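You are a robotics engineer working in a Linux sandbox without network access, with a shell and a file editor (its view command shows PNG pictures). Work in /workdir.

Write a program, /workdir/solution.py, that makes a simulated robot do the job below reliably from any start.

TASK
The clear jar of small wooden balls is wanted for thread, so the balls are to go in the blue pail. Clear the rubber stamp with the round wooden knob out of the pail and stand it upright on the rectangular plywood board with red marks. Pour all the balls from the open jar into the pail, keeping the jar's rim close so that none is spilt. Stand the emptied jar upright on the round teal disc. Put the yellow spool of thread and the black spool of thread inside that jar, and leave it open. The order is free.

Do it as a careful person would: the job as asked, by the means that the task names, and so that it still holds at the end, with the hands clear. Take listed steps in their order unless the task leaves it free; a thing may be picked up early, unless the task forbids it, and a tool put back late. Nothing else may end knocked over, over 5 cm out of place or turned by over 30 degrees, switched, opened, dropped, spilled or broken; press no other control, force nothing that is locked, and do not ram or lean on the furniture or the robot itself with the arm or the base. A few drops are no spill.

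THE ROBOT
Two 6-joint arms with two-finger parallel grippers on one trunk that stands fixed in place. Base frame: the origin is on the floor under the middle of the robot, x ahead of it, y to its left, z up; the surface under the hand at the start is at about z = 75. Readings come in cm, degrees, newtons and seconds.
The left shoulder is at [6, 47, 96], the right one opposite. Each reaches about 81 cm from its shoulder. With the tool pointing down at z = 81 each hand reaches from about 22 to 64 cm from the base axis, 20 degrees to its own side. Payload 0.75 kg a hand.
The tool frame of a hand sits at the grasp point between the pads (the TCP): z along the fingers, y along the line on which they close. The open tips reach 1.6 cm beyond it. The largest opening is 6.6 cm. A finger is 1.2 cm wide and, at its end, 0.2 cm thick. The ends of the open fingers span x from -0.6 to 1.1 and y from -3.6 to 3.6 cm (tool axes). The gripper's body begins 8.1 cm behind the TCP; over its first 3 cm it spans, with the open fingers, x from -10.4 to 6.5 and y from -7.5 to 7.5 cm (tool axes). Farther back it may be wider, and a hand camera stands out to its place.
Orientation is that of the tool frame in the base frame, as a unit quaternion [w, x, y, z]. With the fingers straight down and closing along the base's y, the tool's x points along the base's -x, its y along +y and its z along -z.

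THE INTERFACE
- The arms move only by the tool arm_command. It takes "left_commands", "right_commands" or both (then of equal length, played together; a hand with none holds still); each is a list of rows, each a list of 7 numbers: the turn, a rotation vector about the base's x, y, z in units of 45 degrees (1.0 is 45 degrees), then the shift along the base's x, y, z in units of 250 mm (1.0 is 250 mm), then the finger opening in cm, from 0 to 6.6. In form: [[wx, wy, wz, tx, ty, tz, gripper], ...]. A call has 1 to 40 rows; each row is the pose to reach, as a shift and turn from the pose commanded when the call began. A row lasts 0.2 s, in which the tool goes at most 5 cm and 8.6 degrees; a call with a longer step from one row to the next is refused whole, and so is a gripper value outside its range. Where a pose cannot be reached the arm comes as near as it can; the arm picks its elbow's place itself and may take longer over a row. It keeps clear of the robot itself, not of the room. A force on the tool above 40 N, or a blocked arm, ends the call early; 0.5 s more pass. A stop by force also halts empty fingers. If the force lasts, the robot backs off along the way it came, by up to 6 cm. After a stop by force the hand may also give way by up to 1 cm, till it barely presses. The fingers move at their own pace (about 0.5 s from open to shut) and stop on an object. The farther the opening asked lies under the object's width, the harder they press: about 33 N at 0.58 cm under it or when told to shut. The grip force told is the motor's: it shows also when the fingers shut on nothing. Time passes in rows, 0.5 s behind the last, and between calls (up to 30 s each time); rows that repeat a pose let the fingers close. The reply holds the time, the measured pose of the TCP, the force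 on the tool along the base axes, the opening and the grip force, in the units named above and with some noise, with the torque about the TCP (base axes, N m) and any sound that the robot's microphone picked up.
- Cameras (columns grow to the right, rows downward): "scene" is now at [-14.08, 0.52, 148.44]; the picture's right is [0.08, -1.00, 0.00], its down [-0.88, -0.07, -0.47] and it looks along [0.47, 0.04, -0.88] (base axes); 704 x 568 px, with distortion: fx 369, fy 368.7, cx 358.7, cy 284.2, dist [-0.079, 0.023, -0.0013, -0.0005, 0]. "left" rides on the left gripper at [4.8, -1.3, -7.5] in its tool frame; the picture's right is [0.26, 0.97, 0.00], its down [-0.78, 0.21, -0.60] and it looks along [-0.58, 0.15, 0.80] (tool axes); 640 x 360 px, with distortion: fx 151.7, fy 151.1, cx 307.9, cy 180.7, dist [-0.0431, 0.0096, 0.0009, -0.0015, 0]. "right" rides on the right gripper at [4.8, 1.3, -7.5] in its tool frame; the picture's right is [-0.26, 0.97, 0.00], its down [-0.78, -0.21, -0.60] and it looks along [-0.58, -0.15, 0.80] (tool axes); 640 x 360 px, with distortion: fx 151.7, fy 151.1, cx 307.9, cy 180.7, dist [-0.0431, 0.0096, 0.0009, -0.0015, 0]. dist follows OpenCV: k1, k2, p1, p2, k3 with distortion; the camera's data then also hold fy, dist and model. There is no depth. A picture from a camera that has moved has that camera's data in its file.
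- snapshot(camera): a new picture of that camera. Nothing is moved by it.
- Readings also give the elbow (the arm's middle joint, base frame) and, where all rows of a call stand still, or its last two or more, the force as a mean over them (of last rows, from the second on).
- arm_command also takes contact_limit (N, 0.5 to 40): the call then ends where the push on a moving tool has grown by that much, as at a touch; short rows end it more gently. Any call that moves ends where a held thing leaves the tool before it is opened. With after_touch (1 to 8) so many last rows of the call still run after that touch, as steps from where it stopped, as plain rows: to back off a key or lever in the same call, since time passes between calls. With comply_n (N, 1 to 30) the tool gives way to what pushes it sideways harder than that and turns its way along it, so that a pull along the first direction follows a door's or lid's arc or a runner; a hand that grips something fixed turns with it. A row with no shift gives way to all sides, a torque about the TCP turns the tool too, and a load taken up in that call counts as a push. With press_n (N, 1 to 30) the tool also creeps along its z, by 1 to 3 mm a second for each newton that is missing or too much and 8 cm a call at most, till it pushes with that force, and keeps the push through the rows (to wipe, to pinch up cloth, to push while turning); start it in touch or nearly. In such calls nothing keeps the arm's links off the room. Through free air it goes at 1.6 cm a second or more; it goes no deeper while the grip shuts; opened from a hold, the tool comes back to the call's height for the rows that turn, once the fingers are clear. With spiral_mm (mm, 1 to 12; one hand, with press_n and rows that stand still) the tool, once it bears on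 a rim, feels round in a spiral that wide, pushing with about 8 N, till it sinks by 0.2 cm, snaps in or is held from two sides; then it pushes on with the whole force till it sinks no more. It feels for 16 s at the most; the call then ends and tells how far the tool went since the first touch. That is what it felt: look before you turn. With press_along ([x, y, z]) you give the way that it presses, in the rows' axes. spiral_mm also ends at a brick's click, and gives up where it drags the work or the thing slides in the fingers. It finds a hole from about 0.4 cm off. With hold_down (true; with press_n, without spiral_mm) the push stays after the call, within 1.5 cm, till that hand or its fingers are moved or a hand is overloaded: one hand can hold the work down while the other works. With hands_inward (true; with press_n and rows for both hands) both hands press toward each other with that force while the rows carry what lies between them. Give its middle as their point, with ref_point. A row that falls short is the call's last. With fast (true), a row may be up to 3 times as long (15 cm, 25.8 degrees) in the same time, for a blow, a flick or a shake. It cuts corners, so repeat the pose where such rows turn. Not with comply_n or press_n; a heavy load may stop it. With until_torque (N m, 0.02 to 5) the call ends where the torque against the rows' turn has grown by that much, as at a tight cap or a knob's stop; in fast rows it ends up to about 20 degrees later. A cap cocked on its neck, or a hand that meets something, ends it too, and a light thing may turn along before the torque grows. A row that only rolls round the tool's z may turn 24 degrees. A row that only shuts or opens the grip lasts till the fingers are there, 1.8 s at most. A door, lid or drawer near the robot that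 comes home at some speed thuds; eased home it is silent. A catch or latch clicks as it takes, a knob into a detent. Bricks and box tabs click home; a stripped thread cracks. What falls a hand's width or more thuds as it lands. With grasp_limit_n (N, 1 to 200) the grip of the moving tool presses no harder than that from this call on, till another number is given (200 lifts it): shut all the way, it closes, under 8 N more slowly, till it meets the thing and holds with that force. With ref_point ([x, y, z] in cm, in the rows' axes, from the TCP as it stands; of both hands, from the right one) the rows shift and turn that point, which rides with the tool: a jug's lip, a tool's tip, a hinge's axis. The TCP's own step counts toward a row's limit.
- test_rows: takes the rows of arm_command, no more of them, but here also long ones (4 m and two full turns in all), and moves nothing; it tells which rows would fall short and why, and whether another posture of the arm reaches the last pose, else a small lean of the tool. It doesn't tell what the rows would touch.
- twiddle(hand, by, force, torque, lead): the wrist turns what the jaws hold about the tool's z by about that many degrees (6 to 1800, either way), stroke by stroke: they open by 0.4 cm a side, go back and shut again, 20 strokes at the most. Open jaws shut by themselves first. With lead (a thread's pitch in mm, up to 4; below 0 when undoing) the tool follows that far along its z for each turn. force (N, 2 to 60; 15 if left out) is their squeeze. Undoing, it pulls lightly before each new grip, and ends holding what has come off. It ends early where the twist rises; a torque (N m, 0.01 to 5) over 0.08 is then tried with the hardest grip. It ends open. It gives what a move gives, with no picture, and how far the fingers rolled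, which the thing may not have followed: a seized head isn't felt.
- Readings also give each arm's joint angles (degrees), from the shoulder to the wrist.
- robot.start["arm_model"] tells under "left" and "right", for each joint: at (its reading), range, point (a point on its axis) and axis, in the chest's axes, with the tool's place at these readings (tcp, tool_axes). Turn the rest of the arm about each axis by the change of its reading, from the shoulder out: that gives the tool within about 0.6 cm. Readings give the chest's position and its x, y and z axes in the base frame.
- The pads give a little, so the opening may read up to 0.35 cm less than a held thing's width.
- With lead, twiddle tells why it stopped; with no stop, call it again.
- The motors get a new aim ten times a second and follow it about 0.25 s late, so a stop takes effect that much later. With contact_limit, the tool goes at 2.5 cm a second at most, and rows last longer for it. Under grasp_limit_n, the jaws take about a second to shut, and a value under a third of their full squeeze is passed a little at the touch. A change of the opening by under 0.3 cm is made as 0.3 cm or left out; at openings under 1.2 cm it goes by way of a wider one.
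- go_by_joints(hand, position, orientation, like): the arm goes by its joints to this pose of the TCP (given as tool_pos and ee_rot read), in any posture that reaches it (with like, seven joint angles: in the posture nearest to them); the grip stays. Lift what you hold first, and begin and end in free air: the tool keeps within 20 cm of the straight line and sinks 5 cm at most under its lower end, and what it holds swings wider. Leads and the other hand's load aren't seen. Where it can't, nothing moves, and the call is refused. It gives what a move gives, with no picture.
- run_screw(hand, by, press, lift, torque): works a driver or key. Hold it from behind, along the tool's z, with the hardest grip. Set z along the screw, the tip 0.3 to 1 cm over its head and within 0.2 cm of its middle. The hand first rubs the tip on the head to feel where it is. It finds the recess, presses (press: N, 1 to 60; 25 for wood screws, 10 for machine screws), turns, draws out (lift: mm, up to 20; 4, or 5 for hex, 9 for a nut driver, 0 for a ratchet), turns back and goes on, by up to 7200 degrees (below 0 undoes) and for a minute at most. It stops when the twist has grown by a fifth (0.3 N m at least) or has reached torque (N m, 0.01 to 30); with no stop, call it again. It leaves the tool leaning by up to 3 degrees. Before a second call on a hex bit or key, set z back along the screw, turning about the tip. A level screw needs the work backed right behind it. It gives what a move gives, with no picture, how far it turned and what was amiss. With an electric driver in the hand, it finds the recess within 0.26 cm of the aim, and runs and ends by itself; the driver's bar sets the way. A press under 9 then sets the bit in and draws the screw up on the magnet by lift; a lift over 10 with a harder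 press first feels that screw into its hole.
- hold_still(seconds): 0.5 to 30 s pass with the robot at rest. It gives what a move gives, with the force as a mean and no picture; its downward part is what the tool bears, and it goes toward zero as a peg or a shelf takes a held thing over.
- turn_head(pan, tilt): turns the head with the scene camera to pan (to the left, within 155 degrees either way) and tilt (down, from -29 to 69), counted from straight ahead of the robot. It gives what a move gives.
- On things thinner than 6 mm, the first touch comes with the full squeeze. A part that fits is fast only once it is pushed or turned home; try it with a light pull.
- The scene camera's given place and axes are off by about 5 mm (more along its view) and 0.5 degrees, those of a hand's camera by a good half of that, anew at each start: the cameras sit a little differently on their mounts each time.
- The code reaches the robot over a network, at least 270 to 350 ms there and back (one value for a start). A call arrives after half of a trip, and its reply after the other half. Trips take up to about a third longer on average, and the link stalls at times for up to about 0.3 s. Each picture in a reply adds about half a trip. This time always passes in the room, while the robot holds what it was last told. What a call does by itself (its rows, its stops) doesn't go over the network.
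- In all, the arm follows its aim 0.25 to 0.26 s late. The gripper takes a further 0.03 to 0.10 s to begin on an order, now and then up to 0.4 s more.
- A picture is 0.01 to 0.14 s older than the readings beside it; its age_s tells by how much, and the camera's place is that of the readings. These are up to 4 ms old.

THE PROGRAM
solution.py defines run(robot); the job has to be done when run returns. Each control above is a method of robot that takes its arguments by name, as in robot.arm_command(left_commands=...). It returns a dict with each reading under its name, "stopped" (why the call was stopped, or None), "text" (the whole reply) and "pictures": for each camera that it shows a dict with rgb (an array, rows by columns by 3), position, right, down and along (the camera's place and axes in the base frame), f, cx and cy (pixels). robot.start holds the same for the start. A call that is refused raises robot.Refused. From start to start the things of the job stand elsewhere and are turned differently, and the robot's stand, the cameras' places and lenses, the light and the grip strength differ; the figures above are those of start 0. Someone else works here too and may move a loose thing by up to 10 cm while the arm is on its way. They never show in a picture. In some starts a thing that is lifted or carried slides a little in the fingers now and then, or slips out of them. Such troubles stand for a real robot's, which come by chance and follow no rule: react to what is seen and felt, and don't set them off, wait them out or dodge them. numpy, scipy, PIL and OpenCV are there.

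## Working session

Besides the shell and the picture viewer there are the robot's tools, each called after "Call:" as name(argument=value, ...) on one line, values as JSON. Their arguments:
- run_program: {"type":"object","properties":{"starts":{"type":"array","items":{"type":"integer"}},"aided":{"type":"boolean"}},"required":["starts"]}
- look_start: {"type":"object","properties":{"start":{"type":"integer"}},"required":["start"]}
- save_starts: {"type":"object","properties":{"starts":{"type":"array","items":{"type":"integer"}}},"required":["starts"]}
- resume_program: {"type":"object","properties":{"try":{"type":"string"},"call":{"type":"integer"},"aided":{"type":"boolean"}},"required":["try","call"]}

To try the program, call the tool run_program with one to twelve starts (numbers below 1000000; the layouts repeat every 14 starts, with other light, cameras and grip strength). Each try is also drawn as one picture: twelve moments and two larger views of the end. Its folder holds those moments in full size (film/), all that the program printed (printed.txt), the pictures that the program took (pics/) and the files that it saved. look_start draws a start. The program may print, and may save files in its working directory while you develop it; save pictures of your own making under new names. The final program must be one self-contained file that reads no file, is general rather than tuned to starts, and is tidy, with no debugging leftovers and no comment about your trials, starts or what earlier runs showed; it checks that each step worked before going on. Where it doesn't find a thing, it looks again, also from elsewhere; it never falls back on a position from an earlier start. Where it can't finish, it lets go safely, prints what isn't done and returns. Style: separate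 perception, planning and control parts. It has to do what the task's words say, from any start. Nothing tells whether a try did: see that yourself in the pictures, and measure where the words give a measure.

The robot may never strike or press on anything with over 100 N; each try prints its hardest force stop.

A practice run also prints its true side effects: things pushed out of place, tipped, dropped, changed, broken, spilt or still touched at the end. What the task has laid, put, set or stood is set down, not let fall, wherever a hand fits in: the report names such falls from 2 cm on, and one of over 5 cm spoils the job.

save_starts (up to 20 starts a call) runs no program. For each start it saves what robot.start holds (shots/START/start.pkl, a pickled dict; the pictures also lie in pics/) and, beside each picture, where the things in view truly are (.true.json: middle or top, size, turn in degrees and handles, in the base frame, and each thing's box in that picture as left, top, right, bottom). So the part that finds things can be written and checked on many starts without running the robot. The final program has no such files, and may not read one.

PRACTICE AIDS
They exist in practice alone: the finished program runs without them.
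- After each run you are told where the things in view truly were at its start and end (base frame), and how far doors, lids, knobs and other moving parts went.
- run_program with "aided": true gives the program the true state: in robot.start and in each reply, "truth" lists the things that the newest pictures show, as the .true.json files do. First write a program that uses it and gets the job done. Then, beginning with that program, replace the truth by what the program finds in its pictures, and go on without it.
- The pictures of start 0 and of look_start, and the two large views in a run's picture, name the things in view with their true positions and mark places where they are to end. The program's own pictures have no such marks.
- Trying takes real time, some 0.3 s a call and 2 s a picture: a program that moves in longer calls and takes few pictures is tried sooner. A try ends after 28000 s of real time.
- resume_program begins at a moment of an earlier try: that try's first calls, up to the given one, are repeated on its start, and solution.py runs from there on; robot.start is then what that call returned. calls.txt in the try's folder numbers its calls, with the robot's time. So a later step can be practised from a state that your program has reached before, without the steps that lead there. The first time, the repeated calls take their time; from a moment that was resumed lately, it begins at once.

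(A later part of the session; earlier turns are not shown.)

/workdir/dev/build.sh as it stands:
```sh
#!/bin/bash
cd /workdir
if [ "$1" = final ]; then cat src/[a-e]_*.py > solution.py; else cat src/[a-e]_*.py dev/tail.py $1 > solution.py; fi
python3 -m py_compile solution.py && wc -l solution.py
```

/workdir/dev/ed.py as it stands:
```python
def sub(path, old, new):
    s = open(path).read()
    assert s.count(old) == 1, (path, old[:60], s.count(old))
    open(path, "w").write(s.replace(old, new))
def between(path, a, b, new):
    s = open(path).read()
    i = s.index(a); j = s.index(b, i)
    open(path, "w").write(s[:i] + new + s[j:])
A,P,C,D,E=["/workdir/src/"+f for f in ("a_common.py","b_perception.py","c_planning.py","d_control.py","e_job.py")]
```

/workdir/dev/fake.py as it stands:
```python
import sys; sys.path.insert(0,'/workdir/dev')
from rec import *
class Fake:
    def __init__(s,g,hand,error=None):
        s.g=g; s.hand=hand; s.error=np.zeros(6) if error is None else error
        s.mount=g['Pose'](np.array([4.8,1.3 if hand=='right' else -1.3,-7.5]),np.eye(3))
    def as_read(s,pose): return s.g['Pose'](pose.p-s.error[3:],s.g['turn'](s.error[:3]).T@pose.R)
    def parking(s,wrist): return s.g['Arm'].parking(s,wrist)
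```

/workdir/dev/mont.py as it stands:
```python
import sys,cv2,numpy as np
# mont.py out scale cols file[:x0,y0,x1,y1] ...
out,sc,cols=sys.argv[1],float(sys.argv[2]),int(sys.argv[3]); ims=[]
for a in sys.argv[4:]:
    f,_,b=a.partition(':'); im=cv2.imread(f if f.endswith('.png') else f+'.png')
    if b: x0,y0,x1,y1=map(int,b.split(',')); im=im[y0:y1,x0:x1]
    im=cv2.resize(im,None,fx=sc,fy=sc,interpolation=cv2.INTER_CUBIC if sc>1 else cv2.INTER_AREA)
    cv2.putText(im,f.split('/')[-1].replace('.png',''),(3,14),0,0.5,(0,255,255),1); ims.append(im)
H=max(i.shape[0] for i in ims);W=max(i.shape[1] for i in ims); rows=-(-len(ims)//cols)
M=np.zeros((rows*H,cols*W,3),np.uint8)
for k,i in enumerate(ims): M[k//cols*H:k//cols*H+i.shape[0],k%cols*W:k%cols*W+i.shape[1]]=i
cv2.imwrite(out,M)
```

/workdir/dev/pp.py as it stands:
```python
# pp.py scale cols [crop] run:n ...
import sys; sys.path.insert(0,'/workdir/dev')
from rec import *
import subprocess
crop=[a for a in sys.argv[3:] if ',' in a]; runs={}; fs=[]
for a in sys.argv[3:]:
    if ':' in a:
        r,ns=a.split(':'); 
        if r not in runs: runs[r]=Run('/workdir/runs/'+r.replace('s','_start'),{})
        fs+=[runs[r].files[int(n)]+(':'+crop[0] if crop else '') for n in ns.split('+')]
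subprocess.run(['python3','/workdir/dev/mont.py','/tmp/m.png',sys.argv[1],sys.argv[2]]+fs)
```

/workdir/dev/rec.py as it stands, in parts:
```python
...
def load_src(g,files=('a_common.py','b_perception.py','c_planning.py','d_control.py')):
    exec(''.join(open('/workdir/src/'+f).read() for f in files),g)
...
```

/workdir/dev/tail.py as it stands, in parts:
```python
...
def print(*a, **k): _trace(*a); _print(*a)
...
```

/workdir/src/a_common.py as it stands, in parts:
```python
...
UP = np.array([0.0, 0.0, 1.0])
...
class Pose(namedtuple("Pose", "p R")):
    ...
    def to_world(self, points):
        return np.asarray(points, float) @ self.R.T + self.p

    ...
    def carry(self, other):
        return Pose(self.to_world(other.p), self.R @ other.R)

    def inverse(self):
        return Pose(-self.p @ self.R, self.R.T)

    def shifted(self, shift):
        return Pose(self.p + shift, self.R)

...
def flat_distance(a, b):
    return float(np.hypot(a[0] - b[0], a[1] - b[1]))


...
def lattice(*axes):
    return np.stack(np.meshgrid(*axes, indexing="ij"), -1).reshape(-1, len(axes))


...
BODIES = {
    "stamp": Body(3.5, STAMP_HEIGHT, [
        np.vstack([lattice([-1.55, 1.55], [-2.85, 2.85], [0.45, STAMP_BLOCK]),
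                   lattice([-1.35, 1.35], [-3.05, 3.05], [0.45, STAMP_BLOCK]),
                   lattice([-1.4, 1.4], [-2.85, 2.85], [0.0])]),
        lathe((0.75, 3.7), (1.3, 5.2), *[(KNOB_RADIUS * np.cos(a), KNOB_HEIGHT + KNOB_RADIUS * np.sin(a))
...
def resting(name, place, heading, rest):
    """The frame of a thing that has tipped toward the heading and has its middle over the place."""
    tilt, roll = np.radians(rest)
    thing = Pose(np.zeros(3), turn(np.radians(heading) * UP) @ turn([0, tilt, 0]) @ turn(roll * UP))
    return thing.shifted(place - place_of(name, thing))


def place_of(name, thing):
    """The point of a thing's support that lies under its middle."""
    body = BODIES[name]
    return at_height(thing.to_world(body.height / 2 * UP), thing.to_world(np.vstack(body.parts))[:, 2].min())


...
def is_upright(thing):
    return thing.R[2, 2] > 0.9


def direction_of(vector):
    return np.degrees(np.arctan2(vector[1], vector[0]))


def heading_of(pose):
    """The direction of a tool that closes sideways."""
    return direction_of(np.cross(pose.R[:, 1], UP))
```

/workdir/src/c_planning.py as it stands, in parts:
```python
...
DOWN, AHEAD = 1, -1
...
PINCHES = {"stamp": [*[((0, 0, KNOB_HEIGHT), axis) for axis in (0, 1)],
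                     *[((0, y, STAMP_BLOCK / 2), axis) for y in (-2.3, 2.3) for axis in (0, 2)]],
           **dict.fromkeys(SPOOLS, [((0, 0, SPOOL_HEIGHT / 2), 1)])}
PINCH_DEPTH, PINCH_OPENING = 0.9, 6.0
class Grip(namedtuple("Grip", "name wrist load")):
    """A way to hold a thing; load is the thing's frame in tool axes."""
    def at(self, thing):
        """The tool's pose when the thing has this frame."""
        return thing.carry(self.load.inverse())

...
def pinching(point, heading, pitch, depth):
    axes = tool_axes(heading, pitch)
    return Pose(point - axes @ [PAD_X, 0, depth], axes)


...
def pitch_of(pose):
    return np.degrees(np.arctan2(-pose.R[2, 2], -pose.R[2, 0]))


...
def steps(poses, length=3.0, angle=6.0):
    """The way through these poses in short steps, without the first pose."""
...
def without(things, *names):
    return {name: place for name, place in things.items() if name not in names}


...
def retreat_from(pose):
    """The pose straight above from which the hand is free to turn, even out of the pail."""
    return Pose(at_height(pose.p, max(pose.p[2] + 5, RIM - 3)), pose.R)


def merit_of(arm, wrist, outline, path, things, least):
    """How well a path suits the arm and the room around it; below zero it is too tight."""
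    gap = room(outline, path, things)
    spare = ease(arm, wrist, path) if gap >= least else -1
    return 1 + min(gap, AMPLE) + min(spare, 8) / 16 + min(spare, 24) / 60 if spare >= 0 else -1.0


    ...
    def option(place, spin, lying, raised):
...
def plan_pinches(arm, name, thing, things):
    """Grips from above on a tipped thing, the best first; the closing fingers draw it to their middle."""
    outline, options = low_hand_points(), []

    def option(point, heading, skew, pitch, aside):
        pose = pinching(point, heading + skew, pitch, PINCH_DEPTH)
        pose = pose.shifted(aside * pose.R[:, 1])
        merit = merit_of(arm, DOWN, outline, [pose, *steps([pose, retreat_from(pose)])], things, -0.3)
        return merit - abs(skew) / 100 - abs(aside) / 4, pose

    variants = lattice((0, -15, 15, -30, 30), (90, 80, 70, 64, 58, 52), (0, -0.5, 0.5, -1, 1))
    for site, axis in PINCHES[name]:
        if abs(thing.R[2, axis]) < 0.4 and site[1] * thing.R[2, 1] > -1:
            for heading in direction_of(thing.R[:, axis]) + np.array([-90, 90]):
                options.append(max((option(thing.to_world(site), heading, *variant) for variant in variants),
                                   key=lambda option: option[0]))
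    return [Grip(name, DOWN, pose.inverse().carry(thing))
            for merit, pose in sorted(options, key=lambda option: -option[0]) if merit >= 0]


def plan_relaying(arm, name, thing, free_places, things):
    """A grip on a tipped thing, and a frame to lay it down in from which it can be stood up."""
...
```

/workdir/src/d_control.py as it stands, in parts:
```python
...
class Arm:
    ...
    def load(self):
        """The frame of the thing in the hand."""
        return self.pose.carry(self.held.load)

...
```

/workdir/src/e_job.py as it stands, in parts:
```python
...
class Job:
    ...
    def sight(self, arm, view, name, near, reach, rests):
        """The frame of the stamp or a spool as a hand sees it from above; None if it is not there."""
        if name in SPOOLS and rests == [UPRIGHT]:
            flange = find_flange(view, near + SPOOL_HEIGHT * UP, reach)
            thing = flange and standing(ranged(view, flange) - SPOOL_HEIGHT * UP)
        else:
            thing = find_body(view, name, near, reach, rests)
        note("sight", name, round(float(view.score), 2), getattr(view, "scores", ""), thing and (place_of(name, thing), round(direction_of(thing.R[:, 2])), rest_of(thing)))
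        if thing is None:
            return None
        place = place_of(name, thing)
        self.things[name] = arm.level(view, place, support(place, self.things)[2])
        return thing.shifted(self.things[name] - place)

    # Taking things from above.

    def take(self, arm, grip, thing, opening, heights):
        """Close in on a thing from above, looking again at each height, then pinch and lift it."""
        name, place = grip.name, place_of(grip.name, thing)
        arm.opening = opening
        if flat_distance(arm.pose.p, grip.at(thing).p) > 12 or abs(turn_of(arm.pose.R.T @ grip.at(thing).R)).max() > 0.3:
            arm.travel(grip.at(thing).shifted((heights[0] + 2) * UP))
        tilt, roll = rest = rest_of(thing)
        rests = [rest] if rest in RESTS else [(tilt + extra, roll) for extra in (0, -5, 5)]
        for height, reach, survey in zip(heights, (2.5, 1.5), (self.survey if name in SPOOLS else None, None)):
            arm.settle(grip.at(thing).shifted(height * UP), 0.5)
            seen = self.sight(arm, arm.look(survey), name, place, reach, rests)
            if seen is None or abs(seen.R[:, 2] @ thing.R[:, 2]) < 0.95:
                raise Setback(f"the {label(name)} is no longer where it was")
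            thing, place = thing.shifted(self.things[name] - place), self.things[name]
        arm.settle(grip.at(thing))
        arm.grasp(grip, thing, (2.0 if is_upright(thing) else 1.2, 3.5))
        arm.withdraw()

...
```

```bash
cd /workdir && for s in 7 18 24 27; do echo "=== $s"; grep -v "sink\|located\|settle\|park\|snapshot\|things" runs/019_start$s/trace.txt | cut -c1-170 | head -$([ $s = 7 ] && echo 75 || ([ $s = 27 ] && echo 70 || echo 16)); done
```

```text
=== 7
#1 t1  r turn_head -> [ 28.9  -20.45 116.78] F[ -8.  -9. -13.] w6.6
#4 t10 seek_stamp/look_down l 15 rows d[  6.6  -33.02 -13.76] g6.6 -> [ 36.59  13.95 101.31] F[ 12. -13.   4.] w6.6
   . rim [36.51 11.9  92.46] 0.62199676 [36.78 11.73 75.  ]
   . sight stamp 0.78 [0.78, 0.35, 0.48, 0.38, 0.47, 0.43, 0.39, 0.33, 0.36] (array([36.59, 11.75, 75.  ]), 0, (0, 0))
   . sight stamp 0.77 [0.77] (array([36.77, 11.68, 75.4 ]), 0, (0, 0))
   . sight stamp 0.74 [0.74] (array([36.95, 11.75, 75.4 ]), 0, (0, 0))
#14 t31 take/grasp/set_opening l 2 rows d[0. 0. 0.] g0.0 -> [36.39 11.75 82.56] F[ 5. -5.  7.] w2.99
#15 t33 take/withdraw l 4 rows d[0.   0.   6.65] g0.0 -> [36.08 12.23 86.97] F[ -1.  -0. -10.] w2.99
#16 t37 travel l 14 rows d[ 4.52 22.32  9.5 ] g0.0 -> [40.77 33.95 98.71] F[ 3. -3.  6.] w2.99
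#17 t38  l 3 rows d[0. 0. 1.] g0.0 -> [40.69 34.19 99.45] F[-11.   8.  -5.] w2.99
   . drop board [41.26 34.11 99.24]
#18 t40 set_opening l 2 rows d[0. 0. 0.] g6.6 -> [40.73 34.12 99.49] F[-10.   5.  -5.] w6.59 heard=thud
Setback: dropped on purpose.
#21 t48 clear_stamp/seek_stamp/look_down l 11 rows d[ 11.61 -10.94 -16.1 ] g6.6 -> [41.29 36.26 96.75] F[ 2. -2.  7.] w6.59
   . sight stamp 0.39 [0.34, 0.39, 0.32] None
#23 t54 clear_stamp/seek_stamp/look_down l 10 rows d[ -5.23 -22.08   6.37] g6.6 -> [ 35.99  14.31 102.31] F[-10.  12.  -6.] w6.59
   . rim [36.49 12.03 92.45] 0.6347074 [36.74 11.84 75.  ]
   . sight stamp 0.32 [0.31, 0.32, 0.32, 0.29, 0.29, 0.29, 0.29, 0.29, 0.29] None
#25 t67 clear_stamp/seek_stamp/look_down l 11 rows d[ 6.04 27.11 -5.69] g6.6 -> [42.02 41.26 97.49] F[ 1. -1.  7.] w6.59
   . sight stamp 0.37 [0.3, 0.37, 0.33] None
#27 t73 clear_stamp/seek_stamp/look_down l 6 rows d[  0.32 -12.36  -0.84] g6.6 -> [42.29 28.95 96.2 ] F[-7.  5.  1.] w6.59
   . sight stamp 0.33 [0.31, 0.33, 0.32] None
#29 t79 clear_stamp/seek_stamp/look_down l 7 rows d[-12.26  12.13   0.28] g6.6 -> [30.27 40.78 96.12] F[13. -4.  0.] w6.59
   . sight stamp 0.33 [0.33, 0.32, 0.33] None
#31 t85 clear_stamp/seek_stamp/look_down l 6 rows d[  0.19 -12.09   0.34] g6.6 -> [30.02 29.19 96.59] F[-9.  8. -1.] w6.59
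   . sight stamp 0.36 [0.33, 0.36, 0.3] None
#33 t92 clear_stamp/seek_stamp/look_down l 10 rows d[23.85 11.83 -0.31] g6.6 -> [53.84 40.49 96.14] F[-17.   2.  -3.] w6.59
   . sight stamp 0.34 [0.32, 0.34, 0.34] None
#35 t97 clear_stamp/seek_stamp/look_down l 6 rows d[  0.47 -11.28   0.34] g6.6 -> [54.47 29.71 96.45] F[-17.   6.  -3.] w6.59
   . sight stamp 0.37 [0.3, 0.3, 0.37] None
#37 t103 clear_stamp/seek_stamp/look_down l 10 rows d[-12.7   23.77  -0.19] g6.6 -> [42.04 53.04 95.75] F[16.  2.  1.] w6.59
   . sight stamp 0.33 [0.31, 0.33, 0.31] None
#39 t110 clear_stamp/seek_stamp/look_down l 13 rows d[  0.69 -36.15   0.49] g6.6 -> [42.67 17.29 97.29] F[1. 0. 6.] w6.59
   . sight stamp 0.43 [0.33, 0.37, 0.43] None
#41 t118 clear_stamp/seek_stamp/look_down l 14 rows d[-13.05  36.26  -0.99] g6.6 -> [29.61 53.19 95.91] F[9. 1. 4.] w6.59
   . sight stamp 0.36 [0.26, 0.36, 0.31] None
#43 t124 clear_stamp/seek_stamp/look_down l 9 rows d[24.15  0.31  0.39] g6.6 -> [53.39 53.66 96.06] F[-16.  -2.  -4.] w6.59
   . sight stamp 0.36 [0.3, 0.31, 0.36] None
#45 t132 clear_stamp/seek_stamp/look_down l 15 rows d[-22.56 -37.04   0.19] g6.6 -> [31.16 16.64 97.01] F[1. 0. 7.] w6.59
   . sight stamp 0.41 [0.33, 0.41, 0.31] None
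#47 t138 clear_stamp/seek_stamp/look_down l 9 rows d[23.38  0.38 -0.52] g6.6 -> [54.24 16.79 95.59] F[-19.  11.  -3.] w6.59
   . sight stamp 0.32 [0.29, 0.32, 0.3] None
#49 t144 clear_stamp/seek_stamp/look_down l 7 rows d[-11.36 -12.08   0.76] g6.6 -> [43.3   4.89 95.18] F[ 12. -15.   2.] w6.59
   . sight stamp 0.32 [0.31, 0.32, 0.31] None
#51 t150 clear_stamp/seek_stamp/look_down l 6 rows d[-12.43  -0.33   1.34] g6.6 -> [30.95  4.47 96.7 ] F[  9. -15.   1.] w6.59
   . sight stamp 0.53 [0.53, 0.46, 0.35] (array([29.14, -1.82, 76.4 ]), 0, (0, 0))
   . board None [41.1 34.5 75.6] [-11.96 -36.32  -0.6 ]
#53 t158 clear_stamp/take/travel l 16 rows d[-2.35 -6.03 -1.5 ] g5.4 -> [28.47 -1.47 96.88] F[ 1. -4.  6.] w5.39
   . sight stamp 0.23 [0.23] None
Setback: the stamp is no longer where it was.
#59 t176 clear_stamp/seek_stamp/look_down l 22 rows d[  0.53 -48.6  -12.84] g6.6 -> [ 30.02  -1.28 100.98] F[ 3. -5.  7.] w6.59
#60 t177 clear_stamp/seek_stamp/look_down l 1 rows d[-0.13 -0.08 -2.98] g6.6 -> [29.79 -1.15 98.16] F[ 2. -4.  6.] w6.59
   . sight stamp 0.47 [0.47, 0.37, 0.47] (array([29.7, -3.9, 73.6]), -84, (109, 90))
   . raise [42. 44. 75.] False 69.72299250820573 70.0 [-0.03  3.36  1.09]
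#62 t187 raise_up/take/travel l 15 rows d[-0.82 -1.15 -6.49] g6.0 -> [29.05 -2.53 91.85] F[ 1. -3.  5.] w5.99
   . sight stamp 0.32 [0.32] None
Setback: the stamp is no longer where it was.
#68 t205 clear_stamp/seek_stamp/look_down l 22 rows d[  1.09 -50.7   -6.41] g6.6 -> [ 30.83  -3.5  105.58] F[ 3. -7.  6.] w6.59
#69 t207 clear_stamp/seek_stamp/look_down l 3 rows d[-0.29 -0.14 -9.32] g6.6 -> [30.5  -3.59 96.85] F[ 2. -2.  7.] w6.59
   . sight stamp 0.55 [0.55, 0.44, 0.48] (array([29.19, -3.98, 74.  ]), 0, (0, 0))
   . board None [41.1 34.5 75.6] [-11.91 -38.48  -0.6 ]
   . sight stamp 0.53 [0.53] (array([29.31, -4.8 , 73.6 ]), 0, (0, 0))
   . sight stamp 0.5 [0.5] (array([29.79, -5.56, 73.6 ]), 0, (0, 0))
#79 t222 take/grasp/set_opening l 2 rows d[0. 0. 0.] g0.0 -> [29.31 -5.88 78.64] F[-7. 16.  2.] w2.22
#80 t224 clear_stamp/take/withdraw l 4 rows d[0.   0.   6.94] g0.0 -> [29.15 -5.48 82.95] F[-1.  1. -8.] w2.22
#81 t228 clear_stamp/stand_stamp/travel l 20 rows d[11.72 39.86  7.29] g0.0 -> [41.11 33.59 93.64] F[ 2. -1.  5.] w2.22
#95 t245 stand_stamp/set_down/unload l 1 rows d[0.  0.  0.4] g0.0 -> [41.04 34.26 79.04] F[-10.   3.   8.] w2.2
#96 t246 stand_stamp/set_down/unload l 1 rows d[0.  0.  0.4] g0.0 -> [40.89 34.31 79.02] F[-6.  1.  3.] w2.2
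#97 t247 stand_stamp/set_down/set_opening l 2 rows d[0. 0. 0.] g6.6 -> [40.87 34.36 79.01] F[-5.  2.  3.] w6.56
#98 t249 stand_stamp/set_down/withdraw l 4 rows d[0.   0.   6.57] g6.6 -> [40.31 34.55 84.21] F[ -1.   0. -10.] w6.56
#101 t258 clear_stamp/seek_stamp/look_down l 11 rows d[ 10.62 -11.13 -17.09] g6.6 -> [40.97 35.62 93.12] F[ 2. -0.  6.] w6.56
   . sight stamp 0.63 [0.63, 0.42, 0.37] (array([41.35, 34.53, 75.  ]), 0, (0, 0))
   . board [43.3  35.85 75.6 ] [41.1 34.5 75.6] [-1.95 -1.32  0.  ]
#103 t264 clear_stamp/take/travel l 6 rows d[ 0.03 -1.08 -3.32] g5.4 -> [40.94 34.62 90.01] F[ 2. -0.  6.] w5.36
   . sight stamp 0.61 [0.61] (array([40.89, 34.77, 76.4 ]), 0, (0, 0))
=== 18
#1 t2  r turn_head -> [ 26.39 -12.16 116.67] F[-0. -2. -1.] w6.6
#5 t14 seek_stamp/look_down l 13 rows d[  9.47 -27.6  -10.19] g6.6 -> [ 39.22  19.83 102.41] F[2. 0. 6.] w6.6
   . rim [39.78 17.68 92.01] 0.66625607 [39.95 17.77 75.  ]
   . sight stamp 0.82 [0.82, 0.41, 0.47, 0.41, 0.48, 0.43, 0.36, 0.39, 0.38] (array([40.38, 17.25, 74.  ]), 0, (0, 0))
   . sight stamp 0.77 [0.77] (array([40.01, 17.34, 76.  ]), 0, (0, 0))
   . sight stamp 0.73 [0.73] (array([39.87, 17.15, 75.6 ]), 0, (0, 0))
#15 t35 take/grasp/set_opening l 2 rows d[0. 0. 0.] g0.0 -> [39.4  16.49 82.1 ] F[-0.  2.  2.] w2.97
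#16 t36 take/withdraw l 4 rows d[0.   0.   6.68] g0.0 -> [38.91 16.91 86.9 ] F[  0.   0. -10.] w2.97
#17 t38  l 4 rows d[0. 0. 1.] g0.0 -> [39.02 16.51 89.58] F[-13.  13.  -2.] w2.97
   . drop pail [39.6  17.13 89.8 ]
#18 t40 set_opening l 2 rows d[0. 0. 0.] g6.6 -> [39.02 16.5  89.65] F[-12.  13.  -1.] w6.57
Setback: dropped on purpose.
#21 t50 clear_stamp/seek_stamp/look_down l 13 rows d[  9.01 -26.61 -10.04] g6.6 -> [ 38.86  19.53 102.55] F[ 0. -0.  6.] w6.57
   . rim [39.53 17.81 92.54] 0.6302278 [39.82 17.99 75.  ]
   . sight stamp 0.59 [0.54, 0.44, 0.44, 0.59, 0.41, 0.4, 0.41, 0.4, 0.41] (array([34.75, 19.01, 74.  ]), 165, (40, 0))
Setback: the stamp lies where the hand cannot stand it up.
=== 24
#1 t1  r turn_head -> [ 30.68 -17.83 116.69] F[-1.  0. -2.] w6.61
#4 t11 seek_stamp/look_down l 17 rows d[ 12.42 -33.68 -14.44] g6.6 -> [ 42.5   13.28 100.37] F[ 16. -15.   5.] w6.61
   . rim [42.54 12.   92.46] 0.5930471 [42.64 11.62 75.  ]
   . sight stamp 0.83 [0.83, 0.39, 0.51, 0.45, 0.44, 0.47, 0.4, 0.36, 0.42] (array([42.54, 11.93, 75.4 ]), 0, (0, 0))
   . sight stamp 0.83 [0.83] (array([42.66, 12.01, 75.8 ]), 0, (0, 0))
   . sight stamp 0.8 [0.8] (array([42.8 , 12.03, 74.8 ]), 0, (0, 0))
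#14 t32 take/grasp/set_opening l 2 rows d[0. 0. 0.] g0.0 -> [41.77 11.95 82.86] F[ 9. -8. 10.] w2.99
#15 t33 take/withdraw l 4 rows d[0.   0.   6.56] g0.0 -> [41.27 12.39 86.91] F[ -4.   3. -10.] w2.99
#16 t36 travel l 12 rows d[-1.31 19.85 14.51] g0.0 -> [ 40.88  31.68 103.22] F[16. -7.  5.] w2.99
#17 t38  l 4 rows d[0. 0. 1.] g0.0 -> [ 40.69  31.66 104.22] F[13. -7.  5.] w2.99
   . drop way [ 41.75  31.75 103.8 ]
#18 t40 set_opening l 2 rows d[0. 0. 0.] g6.6 -> [ 40.7   31.67 104.26] F[13. -7.  5.] w6.59 heard=thud
Setback: dropped on purpose.
#21 t48 clear_stamp/seek_stamp/look_down l 12 rows d[ 13.55 -15.2  -17.41] g6.6 -> [42.32 31.82 96.14] F[ 2. -3.  6.] w6.59
   . sight stamp 0.37 [0.37, 0.36, 0.36] None
#23 t54 clear_stamp/seek_stamp/look_down l 9 rows d[ -1.4  -18.33   6.21] g6.6 -> [ 40.91  13.97 101.36] F[-12.  13.  -6.] w6.59
=== 27
#1 t1  r turn_head -> [ 31.05 -32.27 116.8 ] F[-2.  1. -1.] w6.61
#4 t11 seek_stamp/look_down l 22 rows d[  2.94 -42.44 -14.33] g6.6 -> [ 33.01   4.47 100.75] F[ 11. -16.   4.] w6.61
   . rim [32.92  3.24 92.71] 0.52572113 [33.07  2.71 75.  ]
   . sight stamp 0.85 [0.85, 0.36, 0.49, 0.45, 0.47, 0.46, 0.4, 0.38, 0.38] (array([32.98,  3.01, 75.  ]), 0, (0, 0))
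   . sight stamp 0.79 [0.79] (array([32.84,  2.9 , 75.4 ]), 0, (0, 0))
   . sight stamp 0.79 [0.79] (array([32.95,  2.77, 75.2 ]), 0, (0, 0))
#13 t30 take/grasp/set_opening l 2 rows d[0. 0. 0.] g0.0 -> [32.23  1.75 82.43] F[ 6. -8. 12.] w3.0
#14 t32 take/withdraw l 4 rows d[0.  0.  6.4] g0.0 -> [31.97  2.42 85.99] F[ -1.   2. -10.] w3.0
#15 t36 travel l 15 rows d[ 8.35 21.45  5.81] g0.0 -> [40.28 23.08 94.92] F[ 1. -2.  7.] w3.0
#16 t37  l 3 rows d[0. 0. 1.] g0.0 -> [40.44 23.06 94.3 ] F[ 14. -10.  -2.] w3.0
   . drop board [41.08 23.87 94.47]
#17 t39 set_opening l 2 rows d[0. 0. 0.] g6.6 -> [40.45 23.09 94.34] F[14. -8. -1.] w6.58 heard=thud
Setback: dropped on purpose.
#20 t48 clear_stamp/seek_stamp/look_down l 15 rows d[ 11.95 -23.61 -17.51] g6.6 -> [41.41 22.68 95.57] F[ 2. -1.  7.] w6.58
   . sight stamp 0.36 [0.36, 0.33, 0.25] None
#22 t54 clear_stamp/seek_stamp/look_down l 10 rows d[ -9.14 -19.     6.76] g6.6 -> [ 32.52   3.77 101.49] F[-11.  18.  -7.] w6.58
   . rim [32.81  3.53 92.52] 0.4881055 [33.04  2.94 75.  ]
   . sight stamp 0.31 [0.31, 0.3, 0.3, 0.28, 0.28, 0.28, 0.28, 0.29, 0.3] None
#24 t67 clear_stamp/seek_stamp/look_down l 11 rows d[ 9.76 23.77 -5.48] g6.6 -> [42.26 27.43 97.19] F[2. 0. 7.] w6.58
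   . sight stamp 0.41 [0.41, 0.41, 0.22] None
#26 t72 clear_stamp/seek_stamp/look_down l 6 rows d[  0.06 -12.12  -1.35] g6.6 -> [42.2  15.68 95.09] F[-7.  6.  1.] w6.58
   . sight stamp 0.52 [0.52, 0.38, 0.34] (array([48.97, 12.01, 73.6 ]), 0, (0, 0))
   . board None [40.85 24.75 75.6 ] [  8.12 -12.74  -0.6 ]
#28 t79 clear_stamp/take/travel l 12 rows d[ 6.19 -4.91 -3.12] g5.4 -> [48.27 10.32 92.51] F[ 5. -4.  6.] w5.38
   . sight stamp 0.36 [0.36] None
Setback: the stamp is no longer where it was.
#34 t97 clear_stamp/seek_stamp/look_down l 21 rows d[ 20.34 -34.95 -16.35] g6.6 -> [49.71 11.42 94.19] F[-2.  2.  4.] w6.58
   . sight stamp 0.52 [0.52, 0.48, 0.49] (array([49.74, 11.16, 73.6 ]), 0, (0, 0))
   . board None [40.85 24.75 75.6 ] [  8.89 -13.59  -0.6 ]
#36 t104 clear_stamp/take/travel l 13 rows d[-0.91 -1.49 -2.87] g5.4 -> [48.65 10.05 91.44] F[ 5. -3.  7.] w5.38
   . sight stamp 0.4 [0.4] None
Setback: the stamp is no longer where it was.
#42 t122 clear_stamp/seek_stamp/look_down l 21 rows d[ 21.33 -35.84 -16.4 ] g6.6 -> [50.04 10.52 93.53] F[ 5. -2.  7.] w6.58
   . sight stamp 0.5 [0.5, 0.45, 0.42] (array([49.89, 10.97, 74.4 ]), 0, (0, 0))
   . board None [40.85 24.75 75.6 ] [  9.04 -13.78  -0.6 ]
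#44 t129 clear_stamp/take/travel l 13 rows d[-1.06 -0.77 -2.79] g5.4 -> [48.98  9.82 90.92] F[ 4. -3.  8.] w5.38
   . sight stamp 0.42 [0.42] None
Setback: the stamp is no longer where it was.
#50 t148 clear_stamp/seek_stamp/look_down l 21 rows d[ 21.2  -36.13 -16.61] g6.6 -> [50.04 10.41 93.12] F[ 4. -2.  6.] w6.58
   . sight stamp 0.71 [0.48, 0.4, 0.71] (array([51.58,  9.6 , 76.4 ]), -42, (109, 90))
   . raise [40. 36. 75.] False 87.19619459267356 90.0 [0.3  3.15 0.63]
#52 t158 raise_up/take/travel l 17 rows d[-0.66 -0.29 -2.68] g6.0 -> [49.29 10.03 90.33] F[ 5. -6.  6.] w5.99
   . sight stamp 0.61 [0.61] (array([51.35,  9.7 , 75.8 ]), -45, (109, 90))
   . sight stamp 0.56 [0.56] (array([51.29,  9.64, 75.4 ]), -42, (109, 90))
#63 t170 take/grasp/set_opening l 2 rows d[0. 0. 0.] g0.0 -> [49.   10.09 81.16] F[ 5. -4.  2.] w1.6
#64 t172 raise_up/take/withdraw l 5 rows d[0.   0.   7.95] g0.0 -> [48.68 10.41 86.82] F[-2.  1. -9.] w1.62
#65 t176 clear_stamp/raise_up/travel l 14 rows d[-8.79 26.49  2.29] g0.0 -> [40.19 36.17 91.47] F[16. -8. -1.] w1.6
#77 t188 raise_up/set_down/unload l 1 rows d[0.  0.  0.4] g0.0 -> [39.97 36.87 81.44] F[-3. -1. 14.] w1.6
#78 t189 raise_up/set_down/unload l 1 rows d[0.  0.  0.4] g0.0 -> [39.95 36.86 81.45] F[-8.  0.  4.] w1.6
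#79 t191 raise_up/set_down/set_opening l 2 rows d[0. 0. 0.] g6.6 -> [39.83 37.   81.34] F[ 0. -1.  5.] w6.58
#80 t193 raise_up/set_down/withdraw l 5 rows d[0.   0.   7.77] g6.6 -> [39.24 37.35 87.61] F[ -2.   0. -10.] w6.58
#83 t201 clear_stamp/seek_stamp/look_down l 12 rows d[  9.6  -10.24 -17.76] g6.6 -> [39.55 35.66 96.29] F[2. 1. 8.] w6.58
   . sight stamp 0.63 [0.37, 0.37, 0.63] (array([39.27, 34.63, 75.2 ]), -108, (109, 90))
   . raise [40.85 24.75 75.6 ] True -93.55389338105661 130.0 [0.   0.73 6.8 ]
#85 t210 raise_up/take/travel l 22 rows d[-1.79 -4.92 -9.1 ] g6.0 -> [37.55 30.69 86.74] F[ 2. -3.  7.] w5.96
   . sight stamp 0.67 [0.67] (array([39.31, 33.42, 75.6 ]), -108, (109, 90))
   . sight stamp 0.52 [0.52] (array([39.64, 33.33, 74.6 ]), -111, (109, 90))
#92 t218 take/grasp/set_opening l 2 rows d[0. 0. 0.] g0.0 -> [38.12 29.36 77.24] F[-9. 10.  6.] w2.97
#93 t220 raise_up/take/withdraw l 7 rows d[ 0.  0. 12.] g0.0 -> [37.86 29.61 87.74] F[ -1.   3. -10.] w2.97
#94 t225 clear_stamp/raise_up/travel l 20 rows d[ 2.22 -6.12  1.5 ] g0.0 -> [40.41 22.93 91.12] F[ 4. -1.  5.] w2.97
#108 t240 raise_up/set_down/unload l 1 rows d[0.  0.  0.4] g0.0 -> [40.21 23.49 82.85] F[-8.  7. 16.] w3.0
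#109 t241 raise_up/set_down/unload l 1 rows d[0.  0.  0.4] g0.0 -> [40.23 23.47 82.86] F[-12.   6.  12.] w3.0
#110 t242 raise_up/set_down/unload l 1 rows d[0.  0.  0.4] g0.0 -> [40.23 23.46 82.86] F[-4.  2.  5.] w3.0
#111 t243 raise_up/set_down/set_opening l 2 rows d[0. 0. 0.] g6.6 -> [40.09 23.51 82.7 ] F[-0. -0.  2.] w6.58
#112 t245 raise_up/set_down/withdraw l 4 rows d[0.   0.   6.54] g6.6 -> [39.87 23.52 87.87] F[-3.  1. -9.] w6.58
#116 t258 clear_stamp/seek_stamp/look_down l 14 rows d[ 12.11 -22.01 -16.72] g6.6 -> [40.93 23.88 96.53] F[ 2. -3.  8.] w6.58
   . sight stamp 0.53 [0.53, 0.36, 0.25] (array([41.82, 25.62, 75.  ]), 0, (0, 0))
   . board [41.2 24.4 75.6] [41.   24.55 75.6 ] [0.62 1.22 0.  ]
stamp done
calls 119 real 547 s cpu 67 s
```

```bash
cd /workdir && python3 - <<'E'
import pickle
d=pickle.load(open('/workdir/runs/019_start18/log.pkl','rb'))
print([t for t in d['log'][21][2]['truth'] if 'stamp' in str(t) or 'pail' in t['name']])
E
grep "sight" runs/019_start18/trace.txt | cut -c1-160; for s in 16 19 24; do echo == $s; grep "sight.*array\|raise \|^Setback" runs/019_start$s/trace.txt | cut -c1-150 | tail -n +4 | head -14; done; python3 dev/pp.py 2 2 170,0,490,180 019s18:22 019s27:27+35+51
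```

```text
[{'name': 'price stamp', 'centre': [34.1, 19.0, 79.4], 'size': [6.2, 3.2, 7.8], 'yaw': -105.0, 'tilt': 34, 'foot_top_z': [75.2, 83.5]}, {'name': 'slop pail', 'centre': [39.0, 17.4, 83.5], 'size': [19.6, 19.1, 17.0], 'yaw': -85.0, 'tilt': 0, 'foot_top_z': [75.0, 92.0]}]
   . sight stamp 0.82 [0.82, 0.41, 0.47, 0.41, 0.48, 0.43, 0.36, 0.39, 0.38] (array([40.38, 17.25, 74.  ]), 0, (0, 0))
   . sight stamp 0.77 [0.77] (array([40.01, 17.34, 76.  ]), 0, (0, 0))
   . sight stamp 0.73 [0.73] (array([39.87, 17.15, 75.6 ]), 0, (0, 0))
   . sight stamp 0.59 [0.54, 0.44, 0.44, 0.59, 0.41, 0.4, 0.41, 0.4, 0.41] (array([34.75, 19.01, 74.  ]), 165, (40, 0))
   . sight stamp 0.59 [0.51, 0.44, 0.44, 0.59, 0.41, 0.41, 0.41, 0.41, 0.41] (array([34.47, 18.93, 74.  ]), 168, (40, 0))
   . sight stamp 0.55 [0.52, 0.43, 0.43, 0.55, 0.4, 0.4, 0.4, 0.4, 0.4] (array([34.43, 18.92, 74.  ]), 168, (40, 0))
   . sight stamp 0.56 [0.51, 0.44, 0.44, 0.56, 0.41, 0.41, 0.41, 0.41, 0.4] (array([34.36, 18.94, 74.  ]), 168, (40, 0))
   . sight stamp 0.56 [0.51, 0.44, 0.44, 0.56, 0.42, 0.41, 0.41, 0.41, 0.41] (array([34.5 , 18.96, 74.  ]), 168, (40, 0))
   . sight stamp 0.59 [0.49, 0.44, 0.45, 0.59, 0.42, 0.41, 0.41, 0.39, 0.4] (array([34.42, 18.98, 74.  ]), 165, (40, 0))
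   . sight stamp 0.58 [0.49, 0.44, 0.44, 0.58, 0.41, 0.4, 0.41, 0.4, 0.4] (array([34.44, 19.1 , 74.  ]), 168, (40, 0))
   . sight stamp 0.53 [0.48, 0.43, 0.43, 0.53, 0.4, 0.4, 0.4, 0.39, 0.39] (array([34.3, 19.1, 74. ]), 165, (40, 0))
   . sight stamp 0.56 [0.51, 0.44, 0.44, 0.56, 0.41, 0.41, 0.4, 0.41, 0.41] (array([34.39, 19.01, 74.  ]), 165, (40, 0))
   . sight stamp 0.53 [0.51, 0.43, 0.43, 0.53, 0.4, 0.4, 0.4, 0.4, 0.4] (array([34.35, 19.07, 74.  ]), 165, (40, 0))
== 16
Setback: dropped on purpose.
Setback: the stamp is not to be seen.
Setback: the stamp is not to be seen.
Setback: the stamp is not to be seen.
   . sight stamp 0.49 [0.38, 0.3, 0.49] (array([61.29, 16.4 , 74.4 ]), 102, (109, 90))
   . raise [42. 44. 75.] False 28.391496878255495 51.99999999999999 [0.31 3.17 0.71]
Setback: the stamp is no longer where it was.
   . sight stamp 0.49 [0.41, 0.49, 0.38] (array([61.34, 16.76, 75.6 ]), 108, (90, 0))
   . raise [40. 36. 75.] False 18.982539980022477 51.99999999999999 [-0.89  2.58  1.08]
Setback: the stamp is no longer where it was.
   . sight stamp 0.47 [0.44, 0.47, 0.41] (array([61.95, 16.61, 74.2 ]), 111, (90, 0))
Setback: the stamp lies where the hand cannot stand it up.
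   . sight stamp 0.47 [0.46, 0.47, 0.43] (array([61.84, 16.58, 75.2 ]), 105, (90, 0))
   . raise [42. 44. 75.] False 16.01692959003223 51.99999999999999 [-0.89  2.83  0.65]
== 19
Setback: dropped on purpose.
Setback: the stamp is not to be seen.
Setback: the stamp is not to be seen.
Setback: the stamp is not to be seen.
   . sight stamp 0.59 [0.35, 0.43, 0.59] (array([56.25, -0.82, 73.6 ]), -81, (109, 90))
Setback: the stamp lies where the hand cannot stand it up.
   . sight stamp 0.61 [0.38, 0.5, 0.61] (array([55.54, -0.32, 75.  ]), -81, (109, 90))
Setback: the stamp lies where the hand cannot stand it up.
   . sight stamp 0.49 [0.48, 0.45, 0.49] (array([38.83, -5.76, 73.6 ]), -54, (109, 90))
Setback: the stamp lies where the hand cannot stand it up.
   . sight stamp 0.46 [0.46, 0.34, 0.34] (array([ 33.73, -14.54,  75.4 ]), 0, (0, 0))
Setback: there is no room for the hand with the stamp.
   . sight stamp 0.47 [0.47, 0.33, 0.31] (array([ 33.75, -14.85,  75.6 ]), 0, (0, 0))
Setback: there is no room for the hand with the stamp.
== 24
Setback: dropped on purpose.
   . sight stamp 0.46 [0.32, 0.46, 0.41] (array([47.55, 20.49, 74.6 ]), 171, (90, 0))
Setback: the stamp lies where the hand cannot stand it up.
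   . sight stamp 0.53 [0.44, 0.53, 0.49] (array([53.48, 19.67, 75.  ]), -12, (90, 0))
Setback: the stamp lies where the hand cannot stand it up.
   . sight stamp 0.65 [0.49, 0.65, 0.2] (array([53.45, 19.7 , 75.2 ]), -9, (90, 0))
Setback: the stamp lies where the hand cannot stand it up.
   . sight stamp 0.64 [0.48, 0.64, 0.28] (array([53.5 , 19.86, 75.2 ]), -12, (90, 0))
Setback: the stamp lies where the hand cannot stand it up.
   . sight stamp 0.64 [0.48, 0.64, 0.29] (array([53.52, 19.77, 74.8 ]), -12, (90, 0))
Setback: the stamp lies where the hand cannot stand it up.
   . sight stamp 0.65 [0.5, 0.65, 0.29] (array([53.5 , 19.79, 75.2 ]), -9, (90, 0))
Setback: the stamp lies where the hand cannot stand it up.
   . sight stamp 0.65 [0.49, 0.65, 0.3] (array([53.61, 19.75, 74.6 ]), -12, (90, 0))
```

View /tmp/m.png

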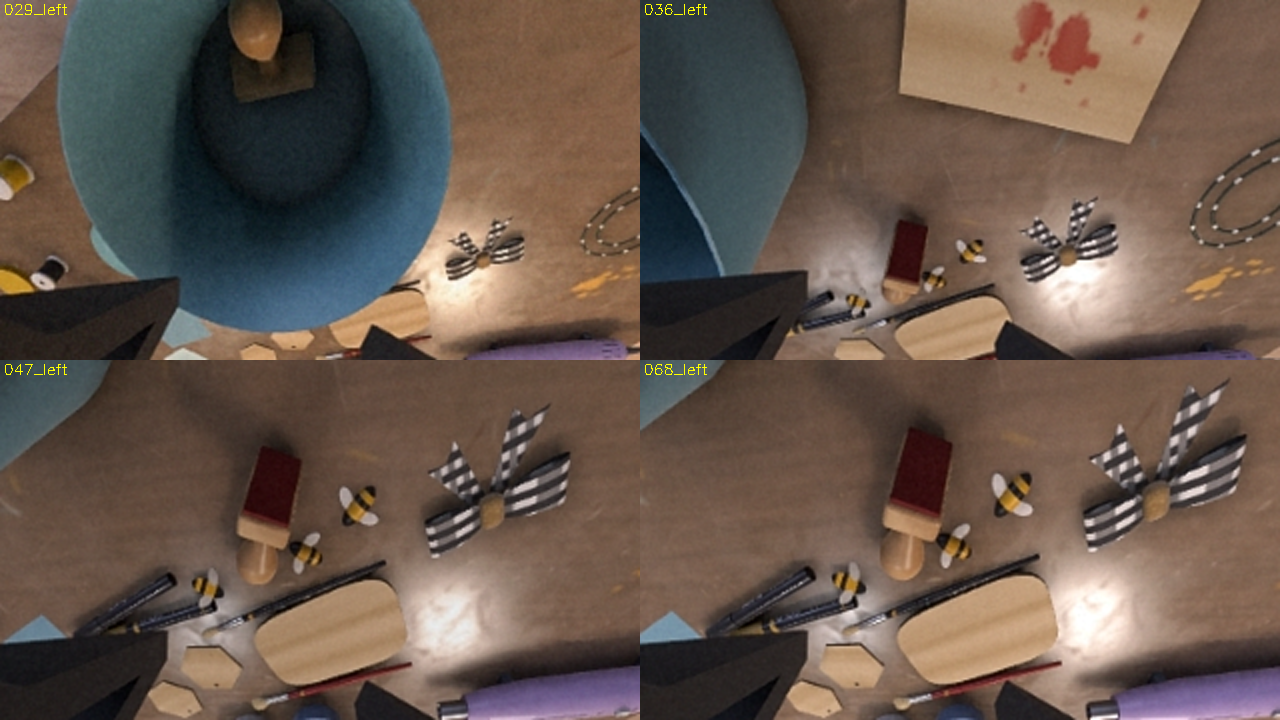

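```bash
cd /workdir && cat > /tmp/e2.py <<'E'
import sys; sys.path.insert(0,'/workdir/dev')
from ed import *
sub(C,'variants = lattice((0, -15, 15, -30, 30), (90, 80, 70, 64, 58, 52), (0, -0.5, 0.5, -1, 1))','variants = lattice((0, -15, 15, -30, 30), (90, 80, 70, 64, 58, 52, 104, 116, 128), (0, -0.5, 0.5, -1, 1))')
sub(E,'''        place = place_of(name, thing)
        self.things[name] = arm.level''','''        place = place_of(name, thing)
        if any(flat_distance(place, self.things[other]) < 3.5 for other in without(self.things, name)
               if other in BODIES):
            return None
        self.things[name] = arm.level''')
E
python3 /tmp/e2.py; grep -h "stow/take/grasp\|take/grasp/set_opening r" runs/01[5-6]*/trace.txt | sed 's/.* w//' | cut -c1-4 | sort -n | uniq -c | tr '\n' ';'
cat > /tmp/t3.py <<'E'
import sys,time; sys.path.insert(0,'/workdir/dev')
from fake import *
load_src(globals())
arm=Fake(globals(),'left')
for pail in ([39,17.4,75],[47,7,75],[33,3,75]):
  pail=np.array(pail,float); th={'pail':pail,'board':np.array([40,36,75.6])}
  free=lattice(np.arange(30,50,2.),np.arange(40,46,2.),[75.])
  for tilt,off in ((40,4.8),(52,4.7),(64,4.5),(90,2.5)):
    row=[]
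    for h in range(0,360,45):
        t=resting('stamp',pail+0.4*UP+off*np.array([np.cos(np.radians(h)),np.sin(np.radians(h)),0]),h,(tilt,0))
        t0=time.time()
        try:
            g,goal=plan_relaying(arm,'stamp',t,free,th); p=g.at(t)
            row.append(f"{heading_of(p):4.0f}/{pitch_of(p)%360:3.0f}")
        except Setback: row.append('   -    ')
    print(pail[:2],tilt,*row, f'{time.time()-t0:.1f}s')
E
python3 /tmp/t3.py
```

```text
      7 2.64;     15 2.65;     22 2.66;[39.  17.4] 40    0/ 52   45/ 52   90/ 52    -        -        -      -90/ 52  -45/ 64 0.5s
[39.  17.4] 52    0/ 52   45/ 52   90/ 52    -        -        -      -90/ 52  -45/ 64 0.5s
[39.  17.4] 64    0/ 52   45/ 52   90/ 52    -        -        -      -90/ 52  -45/ 64 0.5s
[39.  17.4] 90    0/ 58   45/ 58   90/ 58 -135/ 64   90/ 64  -45/ 70  -90/ 58   45/ 64 2.2s
[47.  7.] 40    0/ 52    -        -        -        -        -      -90/ 52  -45/ 52 1.0s
[47.  7.] 52    0/ 52    -        -        -        -        -      -90/ 52  -45/ 52 1.1s
[47.  7.] 64    0/ 52    -        -        -        -        -      -90/ 52  -45/ 58 1.2s
[47.  7.] 90    0/ 58  -45/ 64    0/ 64   30/ 64  -90/ 64  -45/ 64  -90/ 58  -45/ 58 0.6s
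[33.  3.] 40    0/ 52   45/ 52    -        -        -     -135/ 52  -90/ 52  -45/ 58 0.2s
[33.  3.] 52    0/ 52   45/ 52    -        -        -     -135/ 52  -90/ 52  -45/ 58 0.2s
[33.  3.] 64    0/ 52   45/ 52    -        -     -180/ 52 -135/ 52  -90/ 52  -45/ 58 0.2s
[33.  3.] 90    0/ 58   45/ 58    0/ 64 -135/ 64 -180/ 58 -135/ 58  -90/ 58 -135/ 64 1.7s
```

```bash
cd /workdir && cat > /tmp/e3.py <<'E'
import sys; sys.path.insert(0,'/workdir/dev')
from ed import *
sub(C,'(90, 80, 70, 64, 58, 52, 104, 116, 128)','(90, 80, 70, 64, 58, 52)')
between(C,'    def option(point, heading, skew, pitch, aside):','    return [Grip(name, DOWN, pose.inverse().carry(thing))','''    def option(point, axis, spin, skew, pitch, aside):
        pose = pinching(point, direction_of(axis) + spin + skew, pitch, PINCH_DEPTH)
        pose = pose.shifted(aside * pose.R[:, 1])
        merit = merit_of(arm, DOWN, outline, [pose, *steps([pose, retreat_from(pose)])], things, -0.3)
        return merit * (1 - axis[2] ** 2) - abs(skew) / 100 - abs(aside) / 4, pose

    variants = lattice((0, -15, 15, -30, 30), (90, 80, 70, 64, 58, 52), (0, -0.5, 0.5, -1, 1))
    for site, axis in PINCHES[name]:
        if abs(thing.R[2, axis]) < 0.72 and site[1] * thing.R[2, 1] > -1:
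            for spin in (-90, 90):
                options.append(max((option(thing.to_world(site), thing.R[:, axis], spin, *variant)
                                    for variant in variants), key=lambda option: option[0]))
''')
sub(E,'(2.0 if is_upright(thing) else 1.2, 3.5)','(2.4 if is_upright(thing) else 1.2, 3.6)')
E
python3 /tmp/e3.py; sed -i 's/row.append(f"{heading_of(p):4.0f}\/{pitch_of(p)%360:3.0f}")/row.append(f"{heading_of(p):4.0f}\/{pitch_of(p)%360:3.0f}"+("k" if g.load.inverse().p[2]>4.5 else "b"))/' /tmp/t3.py; python3 /tmp/t3.py
```

```text
[39.  17.4] 40    0/ 52k   45/ 52k   90/ 52k   75/ 64b  120/ 64b    -      -90/ 52k  -45/ 64k 0.9s
[39.  17.4] 52    0/ 52k   45/ 52k   90/ 52k   75/ 64b  120/ 64b    -      -90/ 52k  -45/ 64k 0.7s
[39.  17.4] 64    0/ 52k   45/ 52k   90/ 52k   75/ 64b  105/ 64b    -      -90/ 52k  -45/ 64k 0.7s
[39.  17.4] 90    0/ 58k   45/ 58k   90/ 58k -135/ 64b   90/ 64b  -45/ 70b  -90/ 58k   45/ 64b 2.1s
[47.  7.] 40    0/ 52k  -15/ 64b   30/ 64b    -     -120/ 64b  -75/ 64b  -90/ 52k  -45/ 52k 1.4s
[47.  7.] 52    0/ 52k  -15/ 64b   30/ 64b    -     -120/ 64b  -75/ 64b  -90/ 52k  -45/ 52k 1.4s
[47.  7.] 64    0/ 52k  -15/ 64b   30/ 64b    -     -120/ 64b  -75/ 64b  -90/ 52k  -45/ 58k 1.4s
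[47.  7.] 90    0/ 58k  -45/ 64b    0/ 64b   30/ 64b  -90/ 64b  -45/ 64b  -90/ 58k  -45/ 58k 0.4s
[33.  3.] 40    0/ 52k   45/ 52k   30/ 64b -165/ 64b -120/ 64b -135/ 52k  -90/ 52k  -45/ 58k 0.5s
[33.  3.] 52    0/ 52k   45/ 52k   30/ 64b -165/ 64b -120/ 64b -135/ 52k  -90/ 52k  -45/ 58k 0.4s
[33.  3.] 64    0/ 52k   45/ 52k   30/ 64b -165/ 64b -180/ 52k -135/ 52k  -90/ 52k  -45/ 58k 0.4s
[33.  3.] 90    0/ 58k   45/ 58k    0/ 64b -135/ 64b -180/ 58k -135/ 58k  -90/ 58k -135/ 64b 1.5s
```

```bash
cd /workdir && cp -r src src_v12 && dev/build.sh
```

```text
1769 solution.py
```

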